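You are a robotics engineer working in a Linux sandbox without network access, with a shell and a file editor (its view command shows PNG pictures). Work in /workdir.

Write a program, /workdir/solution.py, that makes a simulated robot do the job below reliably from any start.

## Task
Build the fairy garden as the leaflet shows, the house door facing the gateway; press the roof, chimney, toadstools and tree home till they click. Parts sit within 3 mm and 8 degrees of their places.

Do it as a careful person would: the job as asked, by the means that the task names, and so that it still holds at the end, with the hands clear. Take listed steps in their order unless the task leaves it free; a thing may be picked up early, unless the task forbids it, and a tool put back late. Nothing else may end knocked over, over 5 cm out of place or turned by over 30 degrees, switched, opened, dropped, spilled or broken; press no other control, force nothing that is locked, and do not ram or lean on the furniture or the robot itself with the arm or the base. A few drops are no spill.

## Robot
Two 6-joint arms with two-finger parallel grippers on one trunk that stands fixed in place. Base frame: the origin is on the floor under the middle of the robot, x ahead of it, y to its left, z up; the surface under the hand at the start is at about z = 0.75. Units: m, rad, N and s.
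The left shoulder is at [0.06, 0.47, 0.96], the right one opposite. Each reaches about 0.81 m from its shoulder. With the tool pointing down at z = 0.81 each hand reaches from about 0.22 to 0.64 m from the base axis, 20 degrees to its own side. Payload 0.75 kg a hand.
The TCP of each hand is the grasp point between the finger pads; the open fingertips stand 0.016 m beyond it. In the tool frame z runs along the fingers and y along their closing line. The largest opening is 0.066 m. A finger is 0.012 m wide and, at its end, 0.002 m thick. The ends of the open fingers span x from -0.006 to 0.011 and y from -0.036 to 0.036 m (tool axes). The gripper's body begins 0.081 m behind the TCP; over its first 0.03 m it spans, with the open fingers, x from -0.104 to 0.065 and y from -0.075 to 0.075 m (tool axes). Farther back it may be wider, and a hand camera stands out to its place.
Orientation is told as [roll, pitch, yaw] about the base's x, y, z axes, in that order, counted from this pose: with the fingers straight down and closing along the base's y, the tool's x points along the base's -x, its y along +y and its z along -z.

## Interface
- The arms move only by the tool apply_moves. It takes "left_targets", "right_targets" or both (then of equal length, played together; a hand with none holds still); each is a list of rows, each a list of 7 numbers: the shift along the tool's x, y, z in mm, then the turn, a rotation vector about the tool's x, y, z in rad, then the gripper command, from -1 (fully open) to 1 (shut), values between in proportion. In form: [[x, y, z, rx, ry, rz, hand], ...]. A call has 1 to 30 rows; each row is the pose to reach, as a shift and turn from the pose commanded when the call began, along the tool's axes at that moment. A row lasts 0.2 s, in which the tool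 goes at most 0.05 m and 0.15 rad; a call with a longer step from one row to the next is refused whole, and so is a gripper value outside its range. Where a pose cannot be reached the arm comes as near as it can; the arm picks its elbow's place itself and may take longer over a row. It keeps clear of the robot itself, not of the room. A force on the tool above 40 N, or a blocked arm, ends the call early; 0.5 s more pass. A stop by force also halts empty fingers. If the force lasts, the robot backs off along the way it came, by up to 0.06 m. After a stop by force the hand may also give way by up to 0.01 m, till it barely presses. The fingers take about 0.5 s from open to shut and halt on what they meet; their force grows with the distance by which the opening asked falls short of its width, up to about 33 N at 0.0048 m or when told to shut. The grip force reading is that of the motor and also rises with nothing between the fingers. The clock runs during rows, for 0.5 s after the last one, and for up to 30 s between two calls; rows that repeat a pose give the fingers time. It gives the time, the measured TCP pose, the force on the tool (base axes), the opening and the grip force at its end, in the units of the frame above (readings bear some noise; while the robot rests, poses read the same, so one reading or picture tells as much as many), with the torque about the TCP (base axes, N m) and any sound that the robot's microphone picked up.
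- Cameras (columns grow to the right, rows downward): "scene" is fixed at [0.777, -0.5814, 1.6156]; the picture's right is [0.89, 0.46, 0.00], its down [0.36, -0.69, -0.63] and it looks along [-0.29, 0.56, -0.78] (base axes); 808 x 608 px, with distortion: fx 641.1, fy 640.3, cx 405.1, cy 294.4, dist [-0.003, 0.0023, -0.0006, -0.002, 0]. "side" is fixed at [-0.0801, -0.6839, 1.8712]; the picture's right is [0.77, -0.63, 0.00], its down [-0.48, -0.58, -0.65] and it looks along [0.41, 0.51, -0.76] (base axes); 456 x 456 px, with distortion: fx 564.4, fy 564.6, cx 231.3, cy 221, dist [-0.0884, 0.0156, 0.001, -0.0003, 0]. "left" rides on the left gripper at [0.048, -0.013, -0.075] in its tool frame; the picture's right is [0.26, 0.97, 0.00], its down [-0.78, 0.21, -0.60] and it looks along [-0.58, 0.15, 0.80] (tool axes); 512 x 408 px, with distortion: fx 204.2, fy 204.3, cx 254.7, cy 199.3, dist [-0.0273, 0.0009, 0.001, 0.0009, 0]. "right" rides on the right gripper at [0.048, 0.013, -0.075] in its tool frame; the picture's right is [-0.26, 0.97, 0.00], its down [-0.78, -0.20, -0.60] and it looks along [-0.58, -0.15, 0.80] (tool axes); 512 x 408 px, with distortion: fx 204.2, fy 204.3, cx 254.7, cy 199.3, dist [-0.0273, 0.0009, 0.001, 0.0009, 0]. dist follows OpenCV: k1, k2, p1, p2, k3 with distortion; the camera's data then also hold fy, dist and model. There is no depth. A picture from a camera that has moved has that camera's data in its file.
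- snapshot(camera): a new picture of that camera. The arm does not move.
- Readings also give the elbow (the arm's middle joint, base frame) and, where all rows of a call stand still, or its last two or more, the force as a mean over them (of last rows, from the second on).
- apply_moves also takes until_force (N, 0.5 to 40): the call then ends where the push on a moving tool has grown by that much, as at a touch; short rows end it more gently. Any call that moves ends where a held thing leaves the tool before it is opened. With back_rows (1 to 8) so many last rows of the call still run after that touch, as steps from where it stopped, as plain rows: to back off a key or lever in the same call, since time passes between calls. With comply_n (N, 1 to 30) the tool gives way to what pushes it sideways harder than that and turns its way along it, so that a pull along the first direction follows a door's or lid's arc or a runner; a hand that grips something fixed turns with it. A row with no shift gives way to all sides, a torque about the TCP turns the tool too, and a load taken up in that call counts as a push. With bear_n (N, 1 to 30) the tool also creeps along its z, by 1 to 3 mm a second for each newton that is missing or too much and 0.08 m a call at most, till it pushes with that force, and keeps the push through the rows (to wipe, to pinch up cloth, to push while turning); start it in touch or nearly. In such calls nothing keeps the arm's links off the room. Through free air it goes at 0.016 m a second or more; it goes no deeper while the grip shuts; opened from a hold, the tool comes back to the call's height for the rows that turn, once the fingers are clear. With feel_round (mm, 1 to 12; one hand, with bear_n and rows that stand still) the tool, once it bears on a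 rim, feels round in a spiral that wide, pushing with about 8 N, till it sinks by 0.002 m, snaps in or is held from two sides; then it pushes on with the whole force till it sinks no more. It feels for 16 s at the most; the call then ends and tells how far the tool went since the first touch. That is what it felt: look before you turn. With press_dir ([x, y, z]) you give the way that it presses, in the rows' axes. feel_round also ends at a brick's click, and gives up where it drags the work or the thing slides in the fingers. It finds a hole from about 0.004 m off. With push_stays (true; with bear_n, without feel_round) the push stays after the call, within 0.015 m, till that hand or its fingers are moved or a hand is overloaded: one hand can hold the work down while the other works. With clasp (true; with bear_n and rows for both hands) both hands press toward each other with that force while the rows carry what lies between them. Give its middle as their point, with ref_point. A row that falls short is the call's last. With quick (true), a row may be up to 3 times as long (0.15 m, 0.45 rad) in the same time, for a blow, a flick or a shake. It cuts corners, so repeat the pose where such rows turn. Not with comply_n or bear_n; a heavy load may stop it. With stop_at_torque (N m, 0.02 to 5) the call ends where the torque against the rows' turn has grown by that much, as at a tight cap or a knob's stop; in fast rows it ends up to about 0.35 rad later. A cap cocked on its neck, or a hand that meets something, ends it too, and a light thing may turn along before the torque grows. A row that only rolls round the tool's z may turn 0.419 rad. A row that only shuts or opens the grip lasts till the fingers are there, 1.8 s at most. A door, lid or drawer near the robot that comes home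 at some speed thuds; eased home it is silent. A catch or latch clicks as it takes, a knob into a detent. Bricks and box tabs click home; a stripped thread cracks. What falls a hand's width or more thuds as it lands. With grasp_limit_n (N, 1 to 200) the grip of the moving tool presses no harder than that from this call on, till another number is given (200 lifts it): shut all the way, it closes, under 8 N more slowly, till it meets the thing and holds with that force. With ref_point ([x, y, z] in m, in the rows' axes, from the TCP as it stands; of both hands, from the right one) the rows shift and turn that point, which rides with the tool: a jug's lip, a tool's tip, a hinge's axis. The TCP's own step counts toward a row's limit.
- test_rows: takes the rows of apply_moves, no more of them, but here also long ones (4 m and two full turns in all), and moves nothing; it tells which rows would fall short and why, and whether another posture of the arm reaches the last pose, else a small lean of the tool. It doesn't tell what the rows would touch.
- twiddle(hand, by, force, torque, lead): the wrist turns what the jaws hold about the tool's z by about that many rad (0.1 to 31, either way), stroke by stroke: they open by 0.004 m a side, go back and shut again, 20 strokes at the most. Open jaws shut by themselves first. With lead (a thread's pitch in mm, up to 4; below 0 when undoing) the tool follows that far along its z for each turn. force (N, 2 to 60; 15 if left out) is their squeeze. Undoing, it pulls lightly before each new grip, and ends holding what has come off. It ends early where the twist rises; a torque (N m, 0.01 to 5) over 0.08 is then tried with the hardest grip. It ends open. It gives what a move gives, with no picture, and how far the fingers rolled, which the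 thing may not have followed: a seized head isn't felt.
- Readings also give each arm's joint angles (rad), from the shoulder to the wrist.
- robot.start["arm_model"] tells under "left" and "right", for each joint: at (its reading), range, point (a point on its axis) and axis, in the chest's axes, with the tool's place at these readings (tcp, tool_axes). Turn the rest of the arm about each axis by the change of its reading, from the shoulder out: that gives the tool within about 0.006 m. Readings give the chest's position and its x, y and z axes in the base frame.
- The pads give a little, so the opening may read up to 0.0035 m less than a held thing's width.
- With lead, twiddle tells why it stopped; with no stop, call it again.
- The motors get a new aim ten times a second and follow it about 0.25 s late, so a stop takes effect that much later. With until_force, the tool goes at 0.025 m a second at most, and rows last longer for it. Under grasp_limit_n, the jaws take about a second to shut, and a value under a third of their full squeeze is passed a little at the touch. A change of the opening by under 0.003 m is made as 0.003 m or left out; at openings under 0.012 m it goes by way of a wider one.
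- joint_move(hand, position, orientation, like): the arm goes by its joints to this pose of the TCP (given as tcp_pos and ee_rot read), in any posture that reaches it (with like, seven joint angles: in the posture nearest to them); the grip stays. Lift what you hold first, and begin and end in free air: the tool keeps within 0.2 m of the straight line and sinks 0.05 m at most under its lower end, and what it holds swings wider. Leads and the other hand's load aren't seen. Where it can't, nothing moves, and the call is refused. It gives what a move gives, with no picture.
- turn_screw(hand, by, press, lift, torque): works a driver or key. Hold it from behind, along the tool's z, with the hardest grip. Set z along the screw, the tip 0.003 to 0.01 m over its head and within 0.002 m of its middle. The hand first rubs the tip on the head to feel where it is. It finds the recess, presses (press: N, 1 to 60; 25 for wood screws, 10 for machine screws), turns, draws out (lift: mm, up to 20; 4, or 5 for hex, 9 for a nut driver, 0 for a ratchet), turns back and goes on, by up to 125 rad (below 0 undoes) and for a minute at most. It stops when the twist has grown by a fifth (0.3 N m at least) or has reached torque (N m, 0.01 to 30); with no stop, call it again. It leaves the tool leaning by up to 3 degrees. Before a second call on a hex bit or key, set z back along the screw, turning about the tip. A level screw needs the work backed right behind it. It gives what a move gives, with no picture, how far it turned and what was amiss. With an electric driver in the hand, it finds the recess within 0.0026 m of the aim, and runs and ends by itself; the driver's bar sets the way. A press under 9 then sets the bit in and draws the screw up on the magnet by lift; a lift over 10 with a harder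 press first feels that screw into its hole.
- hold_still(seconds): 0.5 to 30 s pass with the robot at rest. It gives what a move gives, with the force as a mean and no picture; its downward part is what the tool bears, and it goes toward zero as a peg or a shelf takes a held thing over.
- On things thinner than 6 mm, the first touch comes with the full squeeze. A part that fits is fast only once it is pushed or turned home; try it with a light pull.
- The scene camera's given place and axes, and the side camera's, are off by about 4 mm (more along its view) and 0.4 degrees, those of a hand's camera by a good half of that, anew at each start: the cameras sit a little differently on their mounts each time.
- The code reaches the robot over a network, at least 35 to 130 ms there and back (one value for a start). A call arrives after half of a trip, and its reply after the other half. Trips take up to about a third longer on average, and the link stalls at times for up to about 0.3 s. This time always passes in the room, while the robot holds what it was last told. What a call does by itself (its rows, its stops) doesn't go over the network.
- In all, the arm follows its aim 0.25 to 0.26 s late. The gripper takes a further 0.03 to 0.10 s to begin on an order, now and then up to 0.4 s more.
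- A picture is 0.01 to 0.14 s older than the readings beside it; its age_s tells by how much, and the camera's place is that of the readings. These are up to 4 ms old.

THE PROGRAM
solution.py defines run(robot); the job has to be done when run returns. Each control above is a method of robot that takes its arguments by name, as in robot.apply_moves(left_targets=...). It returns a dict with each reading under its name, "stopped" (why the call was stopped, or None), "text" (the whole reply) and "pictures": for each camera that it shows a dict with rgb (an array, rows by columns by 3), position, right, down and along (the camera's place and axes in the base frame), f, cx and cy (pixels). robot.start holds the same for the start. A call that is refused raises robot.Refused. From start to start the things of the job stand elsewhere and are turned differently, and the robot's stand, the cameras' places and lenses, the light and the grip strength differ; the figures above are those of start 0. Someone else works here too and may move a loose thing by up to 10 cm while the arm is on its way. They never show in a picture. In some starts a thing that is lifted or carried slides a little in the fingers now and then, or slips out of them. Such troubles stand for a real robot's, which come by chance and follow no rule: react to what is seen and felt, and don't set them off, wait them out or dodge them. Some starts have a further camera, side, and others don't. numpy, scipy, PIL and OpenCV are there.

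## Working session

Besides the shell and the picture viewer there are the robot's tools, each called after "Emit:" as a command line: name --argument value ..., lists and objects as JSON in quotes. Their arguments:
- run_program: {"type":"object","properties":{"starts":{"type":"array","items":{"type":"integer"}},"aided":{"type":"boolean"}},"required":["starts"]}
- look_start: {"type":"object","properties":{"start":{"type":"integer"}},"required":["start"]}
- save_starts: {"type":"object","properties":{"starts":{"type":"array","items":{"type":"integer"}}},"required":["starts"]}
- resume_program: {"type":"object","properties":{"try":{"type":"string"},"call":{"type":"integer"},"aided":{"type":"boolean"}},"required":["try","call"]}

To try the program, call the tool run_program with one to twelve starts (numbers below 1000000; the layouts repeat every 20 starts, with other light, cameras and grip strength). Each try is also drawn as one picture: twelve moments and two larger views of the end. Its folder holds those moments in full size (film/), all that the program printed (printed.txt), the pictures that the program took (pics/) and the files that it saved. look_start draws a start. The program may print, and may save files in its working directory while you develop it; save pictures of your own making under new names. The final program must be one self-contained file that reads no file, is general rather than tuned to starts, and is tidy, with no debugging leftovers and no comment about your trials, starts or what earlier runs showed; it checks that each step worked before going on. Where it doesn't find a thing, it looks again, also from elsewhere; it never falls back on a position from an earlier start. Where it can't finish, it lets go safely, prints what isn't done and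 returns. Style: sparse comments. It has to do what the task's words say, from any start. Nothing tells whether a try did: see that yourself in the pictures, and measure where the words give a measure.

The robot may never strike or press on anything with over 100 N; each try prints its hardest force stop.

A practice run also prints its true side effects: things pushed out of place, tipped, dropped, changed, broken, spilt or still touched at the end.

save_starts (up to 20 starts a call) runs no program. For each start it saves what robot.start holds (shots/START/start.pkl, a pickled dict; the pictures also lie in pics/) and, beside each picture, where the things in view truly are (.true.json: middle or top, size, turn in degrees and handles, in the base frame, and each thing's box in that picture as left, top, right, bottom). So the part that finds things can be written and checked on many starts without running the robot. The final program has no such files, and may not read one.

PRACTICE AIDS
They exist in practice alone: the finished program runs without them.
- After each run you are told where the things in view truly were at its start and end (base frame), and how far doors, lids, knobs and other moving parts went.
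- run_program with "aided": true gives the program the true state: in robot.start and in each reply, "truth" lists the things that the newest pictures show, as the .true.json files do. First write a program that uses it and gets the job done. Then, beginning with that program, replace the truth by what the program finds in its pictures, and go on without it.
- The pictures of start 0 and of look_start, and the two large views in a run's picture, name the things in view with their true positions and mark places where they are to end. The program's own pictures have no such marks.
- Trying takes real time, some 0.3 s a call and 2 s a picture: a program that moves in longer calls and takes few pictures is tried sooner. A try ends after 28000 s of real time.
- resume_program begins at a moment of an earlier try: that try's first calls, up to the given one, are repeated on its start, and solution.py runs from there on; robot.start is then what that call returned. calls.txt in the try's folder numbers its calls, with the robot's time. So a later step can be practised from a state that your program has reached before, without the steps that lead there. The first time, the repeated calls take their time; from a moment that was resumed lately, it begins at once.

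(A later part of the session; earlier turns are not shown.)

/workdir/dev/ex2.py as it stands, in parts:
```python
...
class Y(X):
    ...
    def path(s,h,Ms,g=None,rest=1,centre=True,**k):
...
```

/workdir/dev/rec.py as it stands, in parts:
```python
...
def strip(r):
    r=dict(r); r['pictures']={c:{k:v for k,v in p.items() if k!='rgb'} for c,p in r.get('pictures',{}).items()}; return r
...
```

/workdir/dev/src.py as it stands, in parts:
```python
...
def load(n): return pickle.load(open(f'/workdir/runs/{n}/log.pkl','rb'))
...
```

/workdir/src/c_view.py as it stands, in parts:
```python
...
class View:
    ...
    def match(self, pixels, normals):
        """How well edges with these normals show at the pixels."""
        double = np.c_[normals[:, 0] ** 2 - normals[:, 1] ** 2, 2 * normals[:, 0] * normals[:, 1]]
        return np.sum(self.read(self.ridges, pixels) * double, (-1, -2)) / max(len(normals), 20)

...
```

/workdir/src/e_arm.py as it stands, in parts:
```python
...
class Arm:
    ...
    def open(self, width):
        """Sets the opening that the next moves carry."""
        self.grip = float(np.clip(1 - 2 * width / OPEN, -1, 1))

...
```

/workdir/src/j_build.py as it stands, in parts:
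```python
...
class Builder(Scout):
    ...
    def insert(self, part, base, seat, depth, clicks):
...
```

```bash
cd /workdir; cat src/b_shape.py src/c_view.py; cat dev/job.py dev/ed.py dev/sm.py
```

```text
# ---------------------------------------------------------------- shapes (given in mm)

ANY, DARK, GREEN = range(3)


def polygon(radius, sides=20, centre=(0, 0), phase=0.0):
    angles = phase + np.arange(sides) * 2 * np.pi / sides
    return centre + radius * np.c_[np.cos(angles), np.sin(angles)]


def level(outline, z):
    return np.c_[outline, np.full(len(outline), z)]


def lathe(*rings, sides=20, centre=(0, 0), phase=0.0):
    return np.vstack([level(polygon(radius, sides, centre, phase), z) for radius, z in rings])


def box(xs, ys, zs):
    return np.array(list(product(xs, ys, zs)), float)


def marks(outline, z, kind, outward=0.0, upward=1.0):
    """Edges round a level outline that show from where the normal (outward, upward) faces."""
    start = level(outline, z) * MM
    end = np.roll(start, -1, 0)
    out = unit(np.cross(end - start, Z))
    normal = outward * out + upward * Z
    return np.column_stack([start, end, normal, normal, out, np.ones(len(out)), np.full(len(out), kind)])


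def painted(points, normals):
    """Edges round a dark patch; its points run anticlockwise as seen from outside."""
    start = points * MM
    end = np.roll(start, -1, 0)
    return np.column_stack([start, end, normals, normals, unit(np.cross(end - start, normals)),
                            np.ones(len(end)), np.full(len(end), DARK)])


def slab(lower, upper, step):
    """Points over the faces of a block between two level rectangles (xs, ys, z)."""
    corners = np.array([box(xs, ys, [z]) for xs, ys, z in (lower, upper)]).reshape(2, 2, 2, 3)
    counts = [int(np.abs(np.diff(corners, axis=k)).max() / step) + 2 for k in range(3)]
    shares = np.array([s for s in product(*(np.linspace(0, 1, n) for n in counts)) if 0 in s or 1 in s])
    return np.einsum("ni,nj,nk,ijkl->nl", *(np.c_[1 - s, s] for s in shares.T), corners)


class Shape:
    """A union of convex pieces, with further marks on it; its solids are what the arms keep clear of."""

    def __init__(self, pieces, extra=(), plain=True, solids=None):
        planes, edges = [], list(extra)
        for piece in pieces:
            hull = ConvexHull(piece * MM)
            normals = hull.equations[:, :3]
            face, corner = np.nonzero(hull.neighbors > np.arange(len(normals))[:, None])
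            first, second = normals[face], normals[hull.neighbors[face, corner]]
            bend = np.sum(first * second, 1)
            ends = [hull.points[hull.simplices[face, (corner + k) % 3]] for k in (1, 2)]
            if plain:
                edges.append(np.column_stack([*ends, first, second, unit(first + second), bend < 0.75,
                                              np.full(len(bend), ANY)])[bend < 0.99999])
            planes.append(np.unique(hull.equations.round(6), axis=0))
        self.pieces = [piece * MM for piece in pieces]
        self.solids = [solid * MM for solid in solids or pieces]
        self.corners = np.vstack(self.pieces)
        self.middle = (self.corners.min(0) + self.corners.max(0)) / 2
        self.radius = norm(self.corners - self.middle).max()
        self.detail = 260 if self.radius < 0.1 else 600
        self.planes = np.vstack(planes)
        self.starts = np.cumsum([0] + [len(p) for p in planes[:-1]])
        self.edges = np.vstack(edges)

    def depth(self, points):
        """How far each point lies inside."""
        return -np.maximum.reduceat(points @ self.planes[:, :3].T + self.planes[:, 3], self.starts, -1).min(-1)

    def crossed(self, origins, rays, near=0.0, far=1.0, margin=0.0):
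        """Whether each origin + t * ray, near < t < far, passes through the shape."""
        height = (origins @ self.planes[:, :3].T + self.planes[:, 3] - margin).astype(np.float32)
        rate = (rays @ self.planes[:, :3].T).astype(np.float32)
        meet = -height / np.where(rate == 0, np.float32(1e-9), rate)
        enter = np.maximum.reduceat(np.where(rate < 0, meet, np.float32(near)), self.starts, 1)
        leave = np.minimum.reduceat(np.where(rate < 0, np.float32(far), meet), self.starts, 1)
        return np.any(np.maximum(enter, near) < np.minimum(leave, far), 1)

    def outline(self, eye, step, most):
        """Points on the edges that show from the eye: place, direction, outward side, kind, and if on the silhouette."""
        start, end, first, second, out = (self.edges[:, k:k + 3] for k in range(0, 15, 3))
        sight = eye - start
        front = np.c_[np.sum(sight * first, 1), np.sum(sight * second, 1)] > 0
        rim = front[:, 0] != front[:, 1]
        shown = rim | front[:, 0] & (self.edges[:, 15] > 0)
        density = np.where(self.edges[:, 16] == GREEN, 0.2, 1)
        length = np.cumsum(shown * density * norm(np.cross(end - start, sight)) / np.sum(sight ** 2, 1))
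        count = int(np.clip(length[-1] / step, 12, most))
        along = (np.arange(count) + 0.5) * length[-1] / count
        k = np.searchsorted(length, along)
        share = (length[k] - along) / np.maximum(np.diff(length, prepend=0)[k], 1e-12)
        points = end[k] + (start[k] - end[k]) * share[:, None]
        lifted = points + out[k] * 0.0002
        painted = np.all(first[k] == second[k], 1)
        seen = painted | ~self.crossed(lifted, eye - lifted)
        outer = rim[k] & ~self.crossed(lifted, lifted - eye)
        return [a[seen] for a in (points, unit(end - start)[k], out[k], self.edges[k, 16].astype(int), outer)]


# ---------------------------------------------------------------- pictures

def camera_pose(picture):
    left, _, right = np.linalg.svd(np.column_stack([picture["right"], picture["down"], picture["along"]]))
    return frame(left @ right, picture["position"])


def screened(eye, points, screens):
    """Which points one of the placed shapes hides from the eye."""
    hidden, sight = np.zeros(len(points), bool), unit(points - eye)
    for shape, pose in screens:
        near = norm(np.cross(place(pose, shape.middle)[0] - eye, sight)) < shape.radius + 0.002
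        if near.any():
            local = place(inverse(pose), np.vstack([points[near], eye]))
            hidden[near] |= shape.crossed(local[:-1], local[-1] - local[:-1], near=0.02, far=0.9, margin=0.0008)
    return hidden


class View:
    """A picture, the pose of its camera and the things that may hide others in it."""

    def __init__(self, picture, pose, screens=()):
        self.image = picture["rgb"].astype(np.float32)
        self.focal = np.array([picture["f"], picture.get("fy", picture["f"])])
        self.centre = np.array([picture["cx"], picture["cy"]])
        self.dist = np.array(picture.get("dist", np.zeros(5)), float)
        self.pose, self.screens = pose, list(screens)

    @property
    def eye(self):
        return self.pose[:3, 3]

    def move(self, pose, riding=0):
        """Sets the camera's pose; so many of the screens ride with it."""
        self.screens[:riding] = [(shape, pose @ inverse(self.pose) @ spot) for shape, spot in self.screens[:riding]]
        self.pose = pose

    def project(self, points):
        local = (points - self.eye) @ self.pose[:3, :3]
        depth = np.maximum(local[..., 2], 1e-4)
        x, y = np.clip(local[..., 0] / depth, -2, 2), np.clip(local[..., 1] / depth, -2, 2)
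        k1, k2, p1, p2, k3 = self.dist
        r = np.minimum(x * x + y * y, 3)
        gain = 1 + r * (k1 + r * (k2 + r * k3))
        return self.centre + self.focal * np.stack([x * gain + 2 * p1 * x * y + p2 * (r + 2 * x * x),
                                                    y * gain + 2 * p2 * x * y + p1 * (r + 2 * y * y)], -1)

    def inside(self, pixels, border=3):
        return np.all((pixels > border) & (pixels < np.array(self.image.shape[1::-1]) - 1 - border), -1)

    def outline(self, shape, pose, others, most):
        """Pixels on the shape's visible edges, their normals, their motion under a twist, kinds and silhouette flags."""
        points, along, out, kind, outer = shape.outline(place(inverse(pose), self.eye)[0], 2 / self.focal[0], most)
        points = place(pose, points)
        pixels = self.project(points)
        slopes = (self.project(points[:, None] + np.eye(3) * 1e-5) - pixels[:, None]) / 1e-5
        normals = unit(np.einsum("ni,nij->nj", along @ pose[:3, :3].T, slopes))[:, ::-1] * (1, -1)
        normals *= np.where(np.einsum("ni,nij,nj->n", out @ pose[:3, :3].T, slopes, normals) < 0, -1, 1)[:, None]
        slopes = slopes.transpose(0, 2, 1)
        flow = np.concatenate([slopes, np.cross((points - pose[:3, 3])[:, None], slopes)], 2)
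        keep = self.inside(pixels)
        keep[keep] = ~screened(self.eye, points[keep], [*self.screens, *others])
        return [a[keep] for a in (pixels, normals, flow, kind, outer)]

    def sample(self, pixels, image=None):
        pixels = pixels.astype(np.float32)
        return cv2.remap(self.image if image is None else image, pixels[..., 0], pixels[..., 1], cv2.INTER_CUBIC,
                         borderMode=cv2.BORDER_REPLICATE)

    @cached_property
    def ridges(self):
        """Edge strength times the cosine and sine of twice the edge's direction, blurred a little."""
        smooth = cv2.GaussianBlur(self.image, (0, 0), 0.8)
        light = cv2.blur(smooth, (5, 5)).mean(2) + 12
        gx, gy = (cv2.Sobel(smooth, -1, *order, scale=0.25) for order in ((1, 0), (0, 1)))
        pair = np.dstack([(gx * gx - gy * gy).sum(2), 2 * (gx * gy).sum(2)])
        return cv2.GaussianBlur(pair / (norm(pair) + (0.2 * light) ** 2)[..., None], (0, 0), 1.0)

    def read(self, image, pixels):
        column, row = (np.clip(pixels[..., k] + 0.5, 0, image.shape[1 - k] - 1).astype(int) for k in range(2))
        return image[row, column]

    def match(self, pixels, normals):
        """How well edges with these normals show at the pixels."""
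        double = np.c_[normals[:, 0] ** 2 - normals[:, 1] ** 2, 2 * normals[:, 0] * normals[:, 1]]
        return np.sum(self.read(self.ridges, pixels) * double, (-1, -2)) / max(len(normals), 20)

    def ground(self, pixels, z):
        """The points at this height that the pixels show."""
        matrix = np.array([[self.focal[0], 0, self.centre[0]], [0, self.focal[1], self.centre[1]], [0, 0, 1]])
        flat = cv2.undistortPoints(np.reshape(pixels, (-1, 1, 2)).astype(float), matrix, self.dist)[:, 0]
        rays = np.c_[flat, np.ones(len(flat))] @ self.pose[:3, :3].T
        return self.eye + rays * (z - self.pose[2, 3]) / np.minimum(rays[:, 2:], -1e-3)

    def edges(self, pixels, normals, kind, reach):
        """Offsets and strengths of the edges that each normal crosses."""
        steps = np.arange(-reach - 1.5, reach + 1.6, 0.5)
        lines = pixels[:, None] + normals[:, None] * steps[:, None]
        side = normals[:, None, ::-1] * (1, -1)
        colour = sum(self.sample(lines + side * k) for k in (-0.8, 0, 0.8)) / 3
        change = colour[:, 4:] + colour[:, 3:-1] - colour[:, 1:-3] - colour[:, :-4]
        wide = cv2.blur(colour, (9, 1))[:, 2:-2] + 12
        size = np.where((kind == DARK)[:, None], change.mean(2),
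                        np.where((kind == GREEN)[:, None], change[..., 0] - change[..., 1],
                                 norm(change - 0.5 * wide * (change.sum(2) / wide.sum(2))[..., None])))
        before, middle, after = size[:, :-2], size[:, 1:-1], size[:, 2:]
        peak = (middle > before) & (middle >= after) & (middle > 0)
        offsets = steps[3:-3] + peak * 0.25 * (after - before) / np.maximum(2 * middle - before - after, 1e-6)
        return offsets, peak * middle / wide.mean(2)[:, 1:-1]


class Fit:
    def __init__(self, pose, score, count, info, surprise):
        self.pose, self.score, self.count, self.info, self.surprise = pose, score, count, info, surprise


def track(shape, start, basis, views, others=(), reach=3.0, guess=None):
    """Fits the shape's edges to the views; the pose stays start + basis @ x, with a unit normal prior on x.

    Blur swells or shrinks a silhouette, so each view adds one such unknown to x."""
    x = np.r_[np.zeros(basis.shape[1]) if guess is None else guess, np.zeros(len(views))]
    basis = np.c_[basis, np.zeros((6, len(views)))]
    for widths in ((reach, reach * 0.7, reach * 0.5), (1.3, 1.0, 0.8), (0.7, 0.7)):
        pose, found = twisted(start, basis @ x), []
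        for view, own in zip(views, np.eye(len(x))[-len(views):]):
            pixels, normals, flow, kind, outer = view.outline(shape, pose, others, shape.detail)
            if len(pixels) > 3:
                weight, swell = np.where(outer | (kind != ANY), 1, 0.6), np.outer(0.3 * outer, own)
                found.append([np.einsum("nj,njk->nk", normals, flow), swell, weight, weight * min(1, 5 / len(pixels) ** 0.6),
                              *view.edges(pixels + normals * (swell @ x)[:, None], normals, kind, np.ceil(2 * widths[0]))])
        if not found:
            return Fit(start, 0.0, 0, np.zeros((6, 6)), 0.0)
        motion, swell, worth, weight, offsets, strength = map(np.concatenate, zip(*found))
        slope, base, rows = motion @ basis + swell, x.copy(), np.arange(len(motion))
        for width in widths:
            miss = offsets - (slope @ (x - base))[:, None]
            pull = strength ** 2 / (strength + 0.1) * np.exp(-0.5 * (miss / width) ** 2)
            best = pull.argmax(1)
            belief = pull[rows, best] / (pull[rows, best] + 0.08)
            trust = weight * belief / max(0.25, 0.25 * width ** 2)
            x += np.linalg.solve(slope.T * trust @ slope + np.eye(len(x)), slope.T @ (trust * miss[rows, best]) - x)
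    shared = motion.T * trust @ swell
    info = motion.T * trust @ motion - shared @ np.linalg.solve(swell.T * trust @ swell + np.eye(len(x)), shared.T)
    return Fit(twisted(start, basis @ x), belief @ worth / worth.sum(), len(rows), info, norm(x))


def seek(shape, start, basis, views, others=(), tries=700):
    """Tracks from a start that may be far off, after a random search that narrows down on the best matches."""
    random = np.random.default_rng(0)
    axes, sizes, _ = np.linalg.svd(basis, full_matrices=False)
    basis, size = (axes * sizes)[:, sizes > 1e-6], np.sum(sizes > 1e-6)
    centre, leaders = np.zeros(size), np.zeros((1, size))
    for width in (1.2, 0.4, 0.15, 0.06):
        trials = leaders[random.integers(len(leaders), size=tries)] + width * random.normal(size=(tries, size))
        score = -0.004 * np.sum(trials ** 2, 1)
        for view in views:
            pixels, normals, flow, _, _ = view.outline(shape, twisted(start, basis @ centre), others, shape.detail // 2)
            score += view.match(pixels + np.moveaxis(flow @ basis @ (trials - centre).T, 2, 0), normals) / len(views)
        leaders = trials[np.argsort(-score)[:12]]
        centre = leaders[0]
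    return track(shape, start, basis, views, others, guess=centre)


def firmness(shape, fit, eye):
    """The fit's information, allowing for a shape that is a little off."""
    slack = 0.3 * MM / shape.radius
    middle = fit.pose[:3, :3] @ shape.middle
    doubt = np.c_[spread(0.25 * MM, slack, middle), np.r_[slack * (fit.pose[:3, 3] + middle - eye), 0, 0, 0]]
    return np.linalg.solve(np.eye(6) + fit.info @ doubt @ doubt.T, fit.info)


def fuse(bases, twists, infos):
    """The x, with a unit normal prior, for which each basis @ x best explains its twist; outliers count for little."""
    trust = np.ones(len(bases))
    for _ in range(6):
        weighed = np.einsum("n,nij,nik->njk", trust, bases, infos)
        x = np.linalg.solve(np.sum(weighed @ bases, 0) + np.eye(bases.shape[2]), np.einsum("njk,nk->j", weighed, twists))
        miss = twists - bases @ x
        trust = 1 / (1 + np.einsum("ni,nij,nj->n", miss, infos, miss) / 9)
    return x
from rec import *
import src,traceback,copy,resource
G={'n':0,'fits':[],'views':{},'R':None,'f':None}
def fmt(a):
    if isinstance(a,np.ndarray): return '['+' '.join(f'{v:.1f}' for v in a.ravel())+']'
    return f'{a:.2f}' if isinstance(a,(float,np.floating)) else str(a).replace('np.float64','').replace('np.float32','')
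def log(*a):
    R=G['R']
    print(f"{R.base+len(R.log):4d} p{G['n']:<3d}" if R else '',*map(fmt,a),file=G['f'] or sys.stdout,flush=True)
def looked(view): G['n']+=1; view.number=G['n']
def fitted(thing,views,start,fit):
    G['fits'].append((thing.name,[(getattr(v,'number',0),v.pose.copy()) for v in views],start.copy(),fit.pose,fit.score,fit.count,fit.surprise))
def report(B,part):
    R=G['R']
    if not R or not R.truth: return ''
    s=[t for t in R.truth if t['name']=='garden saucer']; c=[t for t in R.truth if t['name']==TRUE.get(part.name,'fence panel' if 'fence' in part.name else None)]
    if not s or not c: return ''
    mine=place(inverse(B.saucer.pose),part.middle)[0]; S=tpose(s[0])
    t=min(c,key=lambda t:norm(place(inverse(S),np.array(t['centre']))[0]-mine))
    return f"| true-est {fmt((place(inverse(S),np.array(t['centre']))[0]-mine)*1000)} yaw {(t['yaw']-s[0]['yaw']+180)%360-180:.0f} tilt {t['tilt']} z {(t['foot_top_z'][0]-TABLE)*1000:.1f}"
class P(pickle.Pickler):
    def persistent_id(s,o):
        if o is G['R']: return 'R'
        return NAMES.get(id(o))
class U(pickle.Unpickler):
    def persistent_load(s,k): return G['R'] if k=='R' else eval(k,vars(src))
NAMES={}
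for k,v in vars(src).items():
    if isinstance(v,(Kind,Shape)): NAMES[id(v)]=k
    if isinstance(v,Kind): NAMES[id(v.shape)]=k+'.shape'
def checkpoint(B,name):
    R=G['R']; n=R.base+len(R.log); log('=====',name,'clock',R.last.get('clock'),'cpu',round(time.process_time())); P(open(f'state_{n}.pkl','wb')).dump(B)
def restore(run,n): return U(open(f'/workdir/runs/{run}/state_{n}.pkl','rb')).load()
for k in ('log','looked','fitted','report','checkpoint'): setattr(src,k,globals()[k])
class Rec2(Rec):
    def __getattr__(s,name):
        def call(**k):
            r=getattr(s.r,name)(**k)
            if 'clock' in r: s.last=strip(r)
            s.learn(r); s.log.append(dict(name=name,k=k,r=strip(r)))
            if r.get('stopped'): log('STOP',r['stopped'])
            for key in r:
                if key not in s.keys and not any(w in key for w in ('truth','joints allow','taken','mean force','stopped in','stops so far')): log('   #',key,r[key])
            return r
        return call
def main(robot,body,resume=None):
    cv2.setNumThreads(1); R=G['R']=Rec2(robot); G['f']=open('dev.txt','w')
    try:
        if resume:
            R.base=resume[1]; B=restore(*resume)
            for a in B.arms.values(): a.note(robot.start)
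        else: B=Builder(R)
        body(B)
    except Exception: log('CRASH',traceback.format_exc()); print(traceback.format_exc()[-300:])
    finally:
        log('END clock',R.last.get('clock'),'cpu',round(time.process_time()),'MB',resource.getrusage(0).ru_maxrss//1024); R.dump(); pickle.dump(G['fits'],open('fits.pkl','wb'))
def sub(f,a,b,n=1):
    f='/workdir/src/'+[g for g in __import__('os').listdir('/workdir/src') if g[0]==f][0] if len(f)==1 else f
    s=open(f).read(); assert s.count(a)==n,(f,a,s.count(a)); open(f,'w').write(s.replace(a,b))
def between(f,a,b,new):
    import os
    f='/workdir/src/'+[g for g in os.listdir('/workdir/src') if g[0]==f][0]
    s=open(f).read(); assert s.count(a)==1,(a,s.count(a)); i=s.index(a); j=s.index(b,i) if b else len(s); open(f,'w').write(s[:i]+new+s[j:])
# summary of runs: sm.py prefix
import sys,glob,re
for d in sorted(glob.glob(f'/workdir/runs/{sys.argv[1]}*')):
    L=open(d+'/dev.txt').read().split('\n'); out=[]; cur=None
    for l in L:
        t=l[10:].strip()
        if t.startswith('====='): cur=[t[6:t.index(' clock')].replace(' stone','').replace('three-sided','tri').replace('flower ',''),0,'']; out.append(cur)
        elif cur is None: cur=['begin',0,'']; out.append(cur)
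        if t.startswith('in ['): cur[1]+=1
        if t.startswith('put '): cur[2]+='p'
        if t.startswith('again'): cur[2]+='a'
        if t.startswith('left False') and cur[0].split()[-1] in('roof','chimney','stalk','cap','tree'): cur[2]+='!'
        if t.startswith('MISHAP'): cur[2]+=f' <{l[:4].strip()} {t[7:50]}>'
        if t.startswith('CRASH'): cur[2]+=' CRASH '+L[-3][:100]+L[-4][:100]
        if t.startswith('END'): cur[2]+=' | '+t[4:]
    print(d.split('/')[-1],', '.join(f'{a}{" "+str(n) if n!=1 else ""}{" "+s if s else ""}' for a,n,s in out if n!=1 or s))
```

View /workdir/start0/pics/000_scene.png

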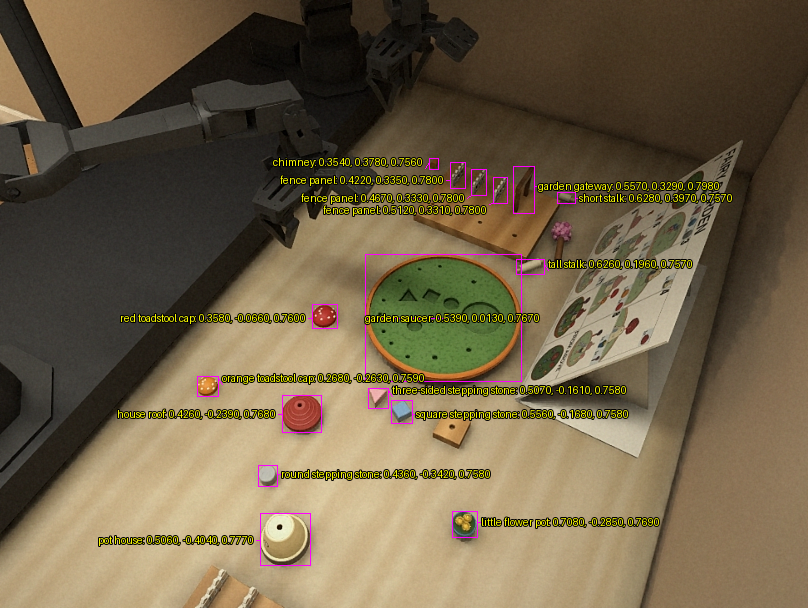

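```bash
cd /workdir; export OMP_NUM_THREADS=1 OPENBLAS_NUM_THREADS=1; cat dev/rec.py; cat dev/fv.py; ls runs/025_start64 | head -20; python - <<'E'
import pickle,glob
import sys; sys.path.insert(0,'dev')
for f in glob.glob('runs/025_start64/*.pkl'):
    if 'state' in f or 'fits' in f: continue
    d=pickle.load(open(f,'rb')); L=d['log'] if isinstance(d,dict) else d
    for i,c in enumerate(L):
        t=c['r'].get('text','')
        if 'out of reach' in t: print(i,[l for l in t.split('\n') if 'reach' in l])
E
```

```text
from src import *
import src
def strip(r):
    r=dict(r); r['pictures']={c:{k:v for k,v in p.items() if k!='rgb'} for c,p in r.get('pictures',{}).items()}; return r
class Rec:
    def __init__(s,robot): s.r=robot; s.start=robot.start; s.log=[]; s.last=robot.start; s.tag=''; s.extra={}; s.Refused=robot.Refused; s.truth=robot.start.get('truth'); s.known={}; s.base=0; s.keys=set(robot.start); s.learn(robot.start)
    def learn(s,r):
        if r.get('truth'):
            s.truth=r['truth']
    def __getattr__(s,name):
        def call(**k):
            r=getattr(s.r,name)(**k)
            if 'clock' in r: s.last=strip(r)
            s.learn(r)
            s.log.append(dict(name=name,k=k,r=strip(r),last=s.last,tag=s.tag))
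            if r.get('stopped'): print(s.base+len(s.log),'STOP',r['stopped'])
            for key in r:
                if key not in s.keys and not any(w in key for w in ('truth','joints allow','taken','mean force','stopped in')): print('   #',s.base+len(s.log),key,r[key])
            return r
        return call
    def dump(s): pickle.dump((s.start,s.log),open('log.pkl','wb')); pickle.dump(s.extra,open('extra.pkl','wb'))
def okq(q): return (q[...,2]>0.45)&(q[...,2]<2.6)&(q[...,1]<1.2)&(q[...,4]>0.3)&(q[...,4]<2.1)&(np.abs(q[...,3])<2.0)&(np.abs(q[...,5])<2.8)
def look_pose(arm,point,dist,az,tilt,lean=0.25):
    M=pointing(np.zeros(3),az,tilt); ray=np.array([-np.sin(lean),0,np.cos(lean)])
    return shifted(M,point-place(M,arm.mount[:3,3]+ray*dist)[...,0,:])
def snap(R,arm):
    p=R.snapshot(camera=arm.hand)['pictures'][arm.hand]; q=solve(arm.hand,camera_pose(p)@inverse(arm.mount)); v=View(p,arm.camera(q),arm.screens()[:2]); v.q=q; return v
def home(h): return pointing([0.3,0.36 if h=='left' else -0.36,0.98],-0.4 if h=='left' else 0.4,0.1)
def calib(R,arms,S,hands=HANDS,sg=None,views=((0.3,0,0.3,0.2),(0.26,0.9,0.5,0.2),(0.26,-0.9,0.5,0.2),(0.22,-0.4,0.3,0.45),(0.22,0.5,0.3,0.45),(0.32,0,0.55,0.3))):
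    sg=sg or []; ep=len(S)-1
    for h in hands:
        a=arms[h]; a.bias=np.zeros(6); n=0; c=S[-1][:3,3]+[0,0,0.03]; az0=heading(c-SHOULDER[h])
        for d,az,tilt,lean in views:
            for extra in np.arange(0,0.6,0.05):
                M=look_pose(a,c+unit((SHOULDER[h]-c)*[1,1,0])*extra*0.2,d,az0+az,tilt+extra*0.3,lean)
                if okq(solve(h,M)) and M[2,3]>0.86: break
            else: continue
            a.swing(M); v=snap(R,a); f=seek(SAUCER,S[-1],camera_spread(v,S[-1],*((0.008,0.05) if n==0 else (0.004,0.015))),[v])
            if f.score>0.6 and f.count>60: n+=1; sg.append((h,v.q,ep,inverse(f.pose)@v.pose,sighting_weight(v,f))); S,r=calibrate(arms,sg,S)
        a.go(shifted(a.pose,[0,0,0.02])); a.swing(home(h)); print(h,n,a.flaws*1000)
    return S,sg
def tru(R,name): return [t for t in R.truth if t['name']==name][0]
def tpose(t,z=TABLE): return frame(about(Z,np.radians(t['yaw'])),[*t['centre'][:2],z])
TRUE={'round stone':'round stepping stone','square stone':'square stepping stone','three-sided stone':'three-sided stepping stone','house':'pot house','roof':'house roof','chimney':'chimney','tall stalk':'tall stalk','short stalk':'short stalk','red cap':'red toadstool cap','orange cap':'orange toadstool cap','flower pot':'little flower pot','gateway':'garden gateway','fence':'fence panel'}
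SHEET=[]
def watch_seek(R):
    old=src.seek
    def seek(shape,start,basis,views,others=(),**k):
        f=old(shape,start,basis,views,others,**k)
        for v in views[:3]:
            if shape is not SAUCER or 1: SHEET.append(overlay(v,[(shape,f.pose)],270,text=f'{R.base+len(R.log)} {R.tag} {f.score:.2f} n{f.count} s{f.surprise:.1f}',others=others))
        return f
    src.seek=seek
def sheet(name):
    if SHEET: cv2.imwrite(name+'.jpg',grid(SHEET,6)[...,::-1],[1,90]); SHEET.clear()
# sheet of logged fits: fv.py run first last [names]
from src import *
run,a,b=sys.argv[1],int(sys.argv[2]),int(sys.argv[3]); only=sys.argv[4].split(',') if len(sys.argv)>4 and sys.argv[4] else None; size=int(sys.argv[5]) if len(sys.argv)>5 else 250
SH={'saucer':SAUCER,'rack':RACK,'block':BLOCK.shape,'leaflet':LEAFLET,**{n:k.shape for n,k,*_ in STEPS}}
names=[n for n in pics(run) if n[:3]!='000']; ims=[]
for name,views,start,pose,score,count,sur in pickle.load(open(f'/workdir/runs/{run}/fits.pkl','rb')):
    for n,P in views:
        if a<=n<=b and (name in only if only else name!='saucer'):
            ims.append(overlay(View(picture(run,names[n-1]),P),[(SH[name],pose)],size,text=f'p{n} {name[:9]} {score:.2f} n{count} s{sur:.1f}'))
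print(len(ims)); save('a',grid(ims[:30],min(len(ims),1500//size)))
calls.txt
dev.txt
extra.pkl
film
film.png
fits.pkl
log.pkl
pics
printed.txt
solution.py
state_1019.pkl
state_1068.pkl
state_1079.pkl
state_1112.pkl
state_129.pkl
state_292.pkl
state_439.pkl
state_579.pkl
state_676.pkl
state_745.pklTraceback (most recent call last):
  File "<stdin>", line 5, in <module>
KeyError: 'log'
```

```bash
cd /workdir; awk '/===== tree/,/===== fence 1/' runs/025_start63/dev.txt | cut -c1-170 | grep -v ' press ' | head -50
```

```text
 634 p149 ===== tree clock 932.00 cpu 75
 637 p150 study tree 1.33/1 1.31/1 1.23/6 1.22/6 1.16/7
 637 p150   examine 0.70
 637 p150 direct tree left 3.22 left 0.2 0.5 right inf 0.5
 637 p150   risk left 12.90 26 False
 647 p151 pick tree left tilt 42.97 shift [-1.8 -1.4 4.9] off [-1.3 -1.4 1.3 6.7 -0.2 3.3] width 10.80 12.00
 648 p151   risk left 21.93 34 False
 653 p153   slid 0.44 0.38 [-8.2 -1.8 -7.5 -62.9 -144.5 39.5]
 653 p153   in hand 0.53 [-2.2 -0.1 -5.5 -1.7 -49.3 -3.5] [0.0 0.0 0.0]
 659 p155   slid 0.40 0.47 [-1.9 0.5 0.4 45.5 106.3 -26.1]
 659 p155   in hand 0.55 [-3.2 -1.3 -2.4 12.3 -68.3 16.0] [0.0 0.0 0.0]
 659 p155   again [-0.8 -3.3 -6.0 -88.4 3.0 43.1]
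 667 p157   slid 0.47 0.45 [-5.7 -0.9 -4.7 -27.5 -83.3 -4.0]
 667 p157   in hand 0.56 [4.6 -0.3 -7.0 -4.4 65.7 -4.8] [0.0 0.0 0.0]
 667 p157   again [-0.6 1.2 7.4 -113.8 72.9 -5.6]
 675 p159   slid 0.41 0.43 [-0.8 -0.1 -3.2 27.6 -105.9 27.7]
 675 p159   in hand 0.53 [1.5 -0.4 -8.1 2.2 -90.0 3.4] [0.0 0.0 0.0]
 675 p159   again [1.7 2.6 -1.7 144.5 -75.3 -2.3]
 682 p161   slid 0.48 0.49 [-2.5 -0.4 -4.4 21.3 -67.2 1.3]
 682 p161   in hand 0.57 [0.2 -1.3 -5.9 0.8 46.6 2.2] [0.0 0.0 0.0]
 682 p161   again [1.9 -2.7 -0.6 -133.1 42.6 -1.6]
 688 p163   slid 0.44 0.44 [-5.9 0.1 -2.4 29.2 -197.6 -43.4]
 688 p163   in hand 0.51 [-1.3 -1.3 -6.4 3.8 -4.1 4.9] [0.0 0.0 0.0]
 688 p163   again [0.0 2.0 0.3 48.4 -9.7 14.6]
 695 p165   slid 0.43 0.46 [-10.9 -2.4 -8.5 62.5 -269.0 -33.8]
 695 p165   in hand 0.54 [-3.3 -1.4 -5.6 3.3 6.2 4.5] [0.0 0.0 0.0]
 696 p165   at [-1.2 0.0] [0.4 -0.3 3.3 -22.7 3.8 0.9] 
 699 p165   in [-2.0 -3.4 9.7 -30.9 6.4 -1.3] [-1.5 0.9 6.9]
 708 p167   slid 0.47 0.50 [1.5 1.7 -2.5 45.1 -12.2 -79.5]
 708 p167   in hand 0.44 [0.0 0.0 0.0 0.0 0.0 0.0] [0.0 0.0 0.0]
 708 p167 MISHAP the tree has slipped in the fingers
 719 p169   slid 0.47 0.54 [3.9 -0.1 5.0 -47.0 176.9 -17.0]
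 719 p169   in hand 0.52 [0.1 -0.0 0.4 0.4 3.1 0.5] [0.0 0.0 0.0]
 727 p171   slid 0.47 0.41 [-1.0 -1.1 -3.6 37.9 -110.9 -18.8]
 727 p171   in hand 0.46 [0.0 0.0 0.0 0.0 0.0 0.0] [0.0 0.0 0.0]
 729 p171   at [0.0 0.0] [0.8 -0.6 0.6 6.0 -6.5 -10.1] 
 732 p171   in [0.4 -0.8 3.9 5.4 -3.4 -8.9] [-1.0 0.7 3.9]
 740 p173   left False 0.44 [0.0 0.0 0.0 0.0 0.0 0.0] 
 740 p173   risk left 20.00 18 False
 743 p174   left False 0.36 [0.0 0.0 0.0 0.0 0.0 0.0] 
 756 p175   left False 0.38 [0.0 0.0 0.0 0.0 0.0 0.0] 
 769 p176   left False 0.37 [0.0 0.0 0.0 0.0 0.0 0.0] 
 782 p177   left False 0.39 [0.0 0.0 0.0 0.0 0.0 0.0] 
 795 p178   left False 0.38 [0.0 0.0 0.0 0.0 0.0 0.0] 
 809 p179   left False 0.43 [0.0 0.0 0.0 0.0 0.0 0.0] 
 822 p179 MISHAP the tree can't be brought home
 829 p180   left False 0.37 [0.0 0.0 0.0 0.0 0.0 0.0] 
 842 p181   left False 0.38 [0.0 0.0 0.0 0.0 0.0 0.0] 
 856 p182   left False 0.40 [0.0 0.0 0.0 0.0 0.0 0.0] 
 870 p183   left False 0.35 [0.0 0.0 0.0 0.0 0.0 0.0] 
```

```bash
cd /workdir; export OMP_NUM_THREADS=1 OPENBLAS_NUM_THREADS=1; python dev/fv.py 025_start63 150 160 tree 300;  python - <<'E'
import pickle
s,L=pickle.load(open('runs/025_start64/log.pkl','rb'))
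for i,c in enumerate(L):
    t=c['r'].get('text','')
    if 'out of reach' in t: print(i,[l for l in t.split('\n') if 'reach' in l], {k:v for k,v in c['r'].items() if 'reach' in k})
E
```

```text
21
93 ["left hand out of reach, approached as far as the arm can: row 15 (row 15: the arm would meet the robot's body; short by 0.004 m and 0.0 rad)"] {'left hand out of reach, approached as far as the arm can': "row 15 (row 15: the arm would meet the robot's body; short by 0.004 m and 0.0 rad)"}
96 ["left hand out of reach, approached as far as the arm can: row 1 (row 1: the arm would meet the robot's body; short by 0.004 m and 0.0 rad)"] {'left hand out of reach, approached as far as the arm can': "row 1 (row 1: the arm would meet the robot's body; short by 0.004 m and 0.0 rad)"}
```

View /workdir/v/a.png

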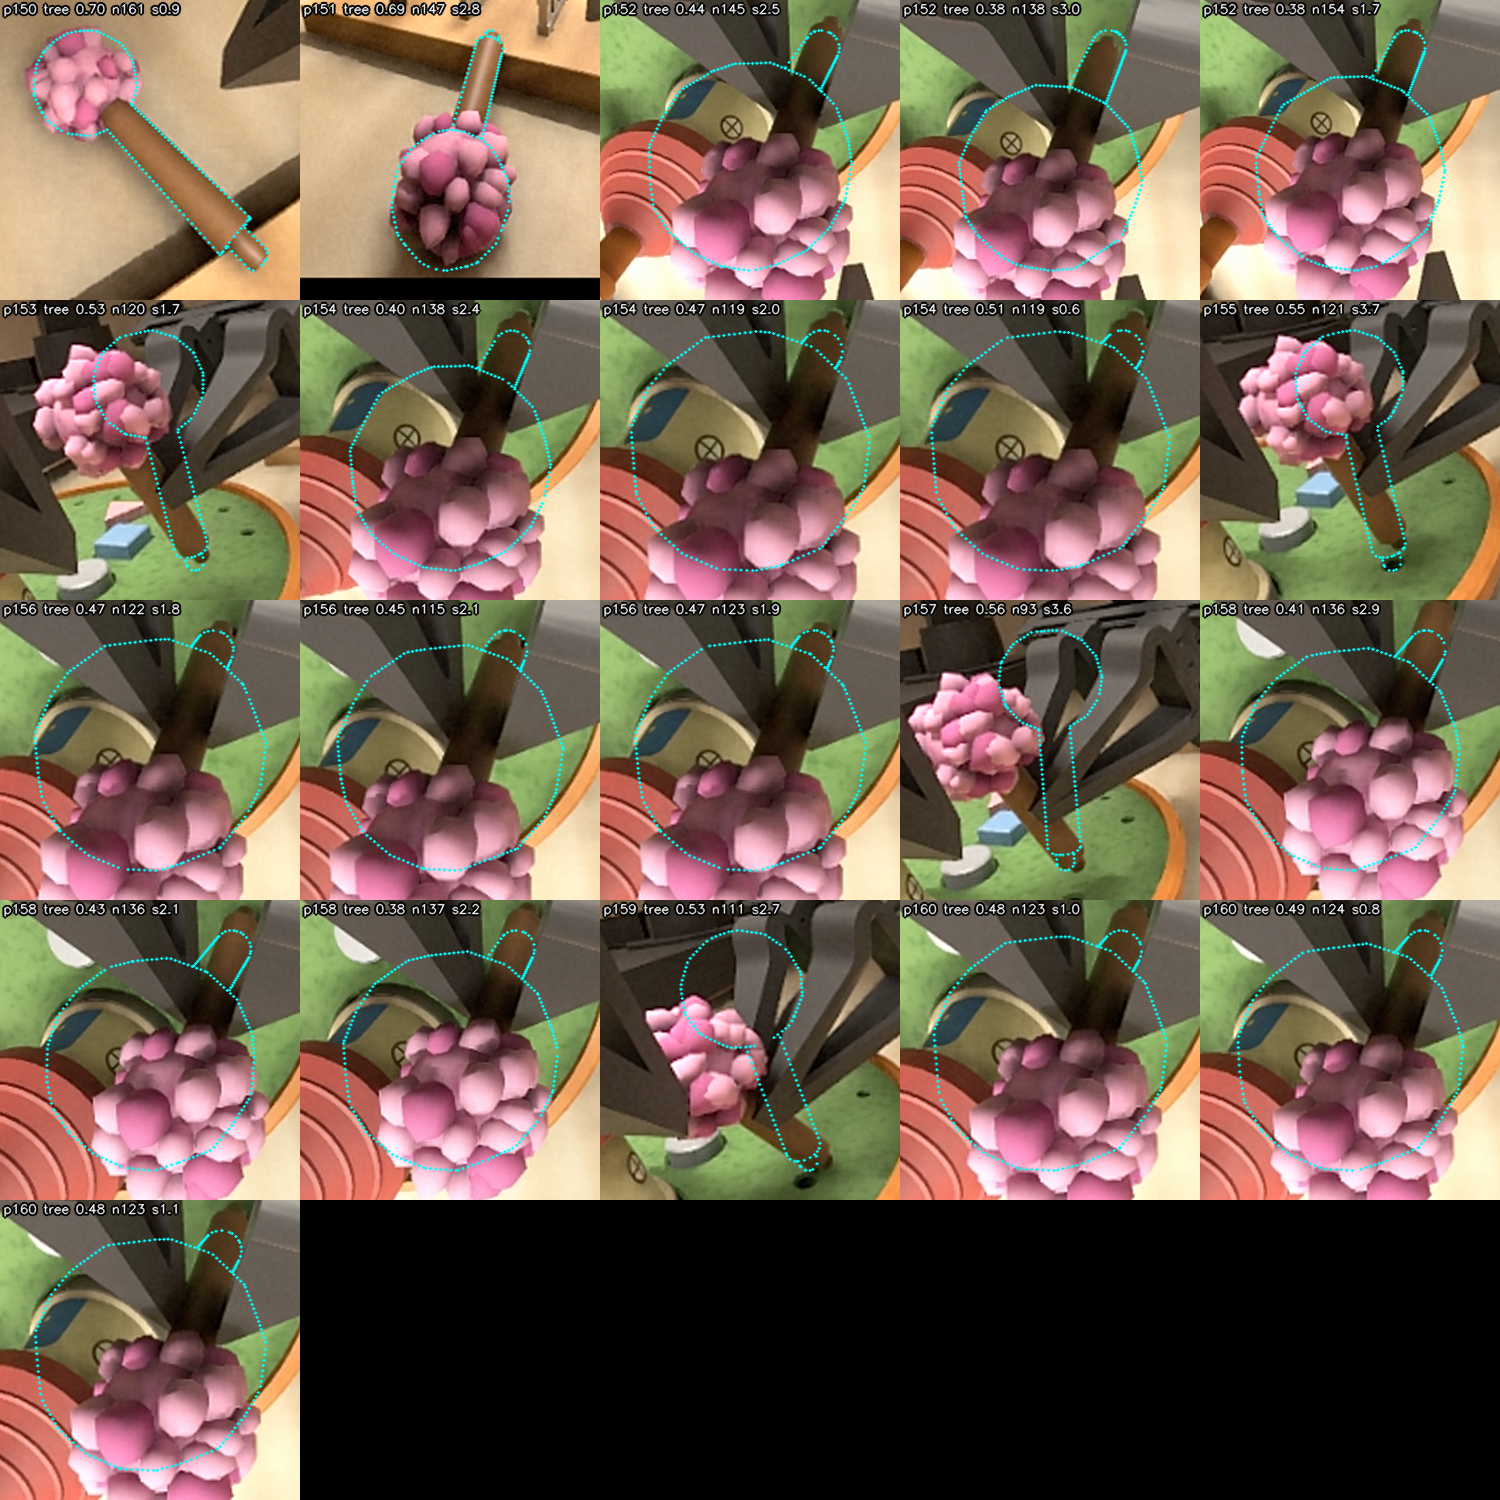

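```bash
cd /workdir; cat dev/replay.py; python - <<'E'
import re,glob,collections,numpy as np
D=collections.defaultdict(list)
for f in sorted(glob.glob('runs/02[345]_*/dev.txt')):
    if '025_start64' in f: continue
    cur=None
    for l in open(f):
        t=l[10:].strip()
        if t.startswith('====='): cur=t[6:t.index(' clock')]
        m=re.match(r'left (\w+) ([\d.]+) \[(.*?)\](.*)',t)
        if m:
            g=np.array(m[3].split(),float); z=re.search(r'tilt (\S+) z (\S+)',m[4])
            D[cur[:5] if 'fence' in cur else cur].append(f"{m[2][1:]}/{np.hypot(*g[:2]):.1f}/{g[2]:.1f}/{np.hypot(*g[3:5])/17.5:.0f}"+('!' if m[1]=='False' and cur.split()[-1] in('roof','chimney','stalk','cap','tree') else ''))
for k,v in D.items(): print(k,' '.join(v[:14]))
E
```

```text
# feeds the recorded survey pictures to the survey code
from job import *
def fake(run):
    s,lg=load(run); names=[n for n in pics(run) if n[4:] in HANDS and n[:3]!='000']
    class R:
        start=s; Refused=Exception
        def snapshot(self,camera):
            p=picture(run,names.pop(0)); a=B.arms[camera]; a.q=solve(camera,camera_pose(p)@inverse(a.mount)); o=B.other(a); o.q=PARKED[o.hand]; return {'pictures':{camera:p}}
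    B=Builder(R())
    B.park=lambda a:None
    for a in B.arms.values(): a.swing=lambda *k:None; a.q=PARKED[a.hand]
    return B
if __name__=='__main__':
    t=time.time(); B=fake(sys.argv[1]); B.survey(); print(time.time()-t)
    for name,kind,base,seat,*_ in STEPS:
        if base=='saucer':
            t=time.time(); B.saucer.settle(frame(B.saucer.pose[:3,:3],BAY))
            try: B.plan(B.named[name],B.saucer.pose@seat)
            except Mishap as m: print(m)
            print('    t',round(time.time()-t,1))
round stone .77/0.5/-1.0/1 .79/0.2/-0.2/1 .82/0.1/-0.9/1 .85/0.4/-0.2/1 .87/0.2/-0.3/1
square stone .80/0.8/-0.9/2 .80/1.1/-1.1/3 .87/0.4/-0.7/1 .90/0.4/-0.8/1 .83/0.3/-0.4/1
three-sided stone .82/0.8/-1.4/1 .83/0.4/-1.0/1 .90/0.9/-0.8/1 .86/0.7/-0.9/0 .91/0.7/-0.8/1
house .74/1.6/-0.7/1 .78/0.3/-0.7/2 .82/0.5/-0.4/1 .85/0.7/-0.0/1 .85/0.8/0.1/1
roof .80/0.8/1.3/1! .87/0.6/0.2/1! .70/0.5/-0.3/1 .87/0.1/0.6/0 .90/0.7/0.6/0 .86/1.4/-0.1/1
chimney .86/0.2/-0.0/1 .88/0.1/-0.6/1 .88/0.7/-0.4/1
tall stalk .75/0.7/-0.1/0 .76/0.3/-0.2/0 .90/0.3/-0.5/0 .78/0.2/-0.1/0 .84/0.3/-0.2/0
short stalk .75/0.1/-0.4/0 .80/0.5/-0.3/0 .86/0.3/-0.2/0 .79/0.1/-0.5/0 .89/0.6/-0.3/1
red cap .89/0.7/1.0/2 .89/0.3/0.5/0 .94/0.5/0.4/1 .91/0.4/0.6/0
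orange cap .84/0.5/0.7/1 .88/0.5/1.0/0 .87/0.3/5.7/0 .87/0.1/-0.1/0 .88/0.1/0.8/0
flower pot .76/0.3/-0.2/1 .72/1.1/1.3/1 .80/0.7/-0.9/1 .78/1.3/-2.4/0 .88/0.4/0.2/0
tree .73/0.2/-0.5/1 .65/0.2/-0.3/1 .77/0.9/-1.6/3 .77/1.2/-1.8/1 .44/0.0/0.0/0! .36/0.0/0.0/0! .38/0.0/0.0/0! .37/0.0/0.0/0! .39/0.0/0.0/0! .38/0.0/0.0/0! .43/0.0/0.0/0! .37/0.0/0.0/0! .38/0.0/0.0/0! .40/0.0/0.0/0!
fence .64/0.9/1.0/1 .69/1.0/0.9/1 .68/0.5/-0.6/1 .72/0.5/0.8/0 .78/0.9/2.2/1 .73/0.4/0.4/1 .81/0.6/-0.3/0 .81/0.6/0.1/1 .82/0.6/0.3/1 .81/0.5/-0.1/0 .78/0.7/-0.1/0 .82/0.6/0.2/1 .85/0.1/0.2/1 .85/0.7/0.2/0
gateway .82/0.7/-0.3/1 .84/1.9/-1.2/1 .85/1.7/-0.4/2 .88/0.5/-0.8/0
```

```bash
cd /workdir; ls runs/025_start63/film; python - <<'E'
import cv2,glob
f=sorted(glob.glob('runs/025_start63/film/*'))[-1]; im=cv2.imread(f); print(f,im.shape); cv2.imwrite('v/a.png',im)
E
```

```text
00_0s.png
01_38s.png
02_107s.png
03_153s.png
04_223s.png
05_349s.png
06_491s.png
07_759s.png
08_890s.png
09_1041s.png
10_1281s.png
11_1486s.png
runs/025_start63/film/11_1486s.png (400, 640, 3)
```

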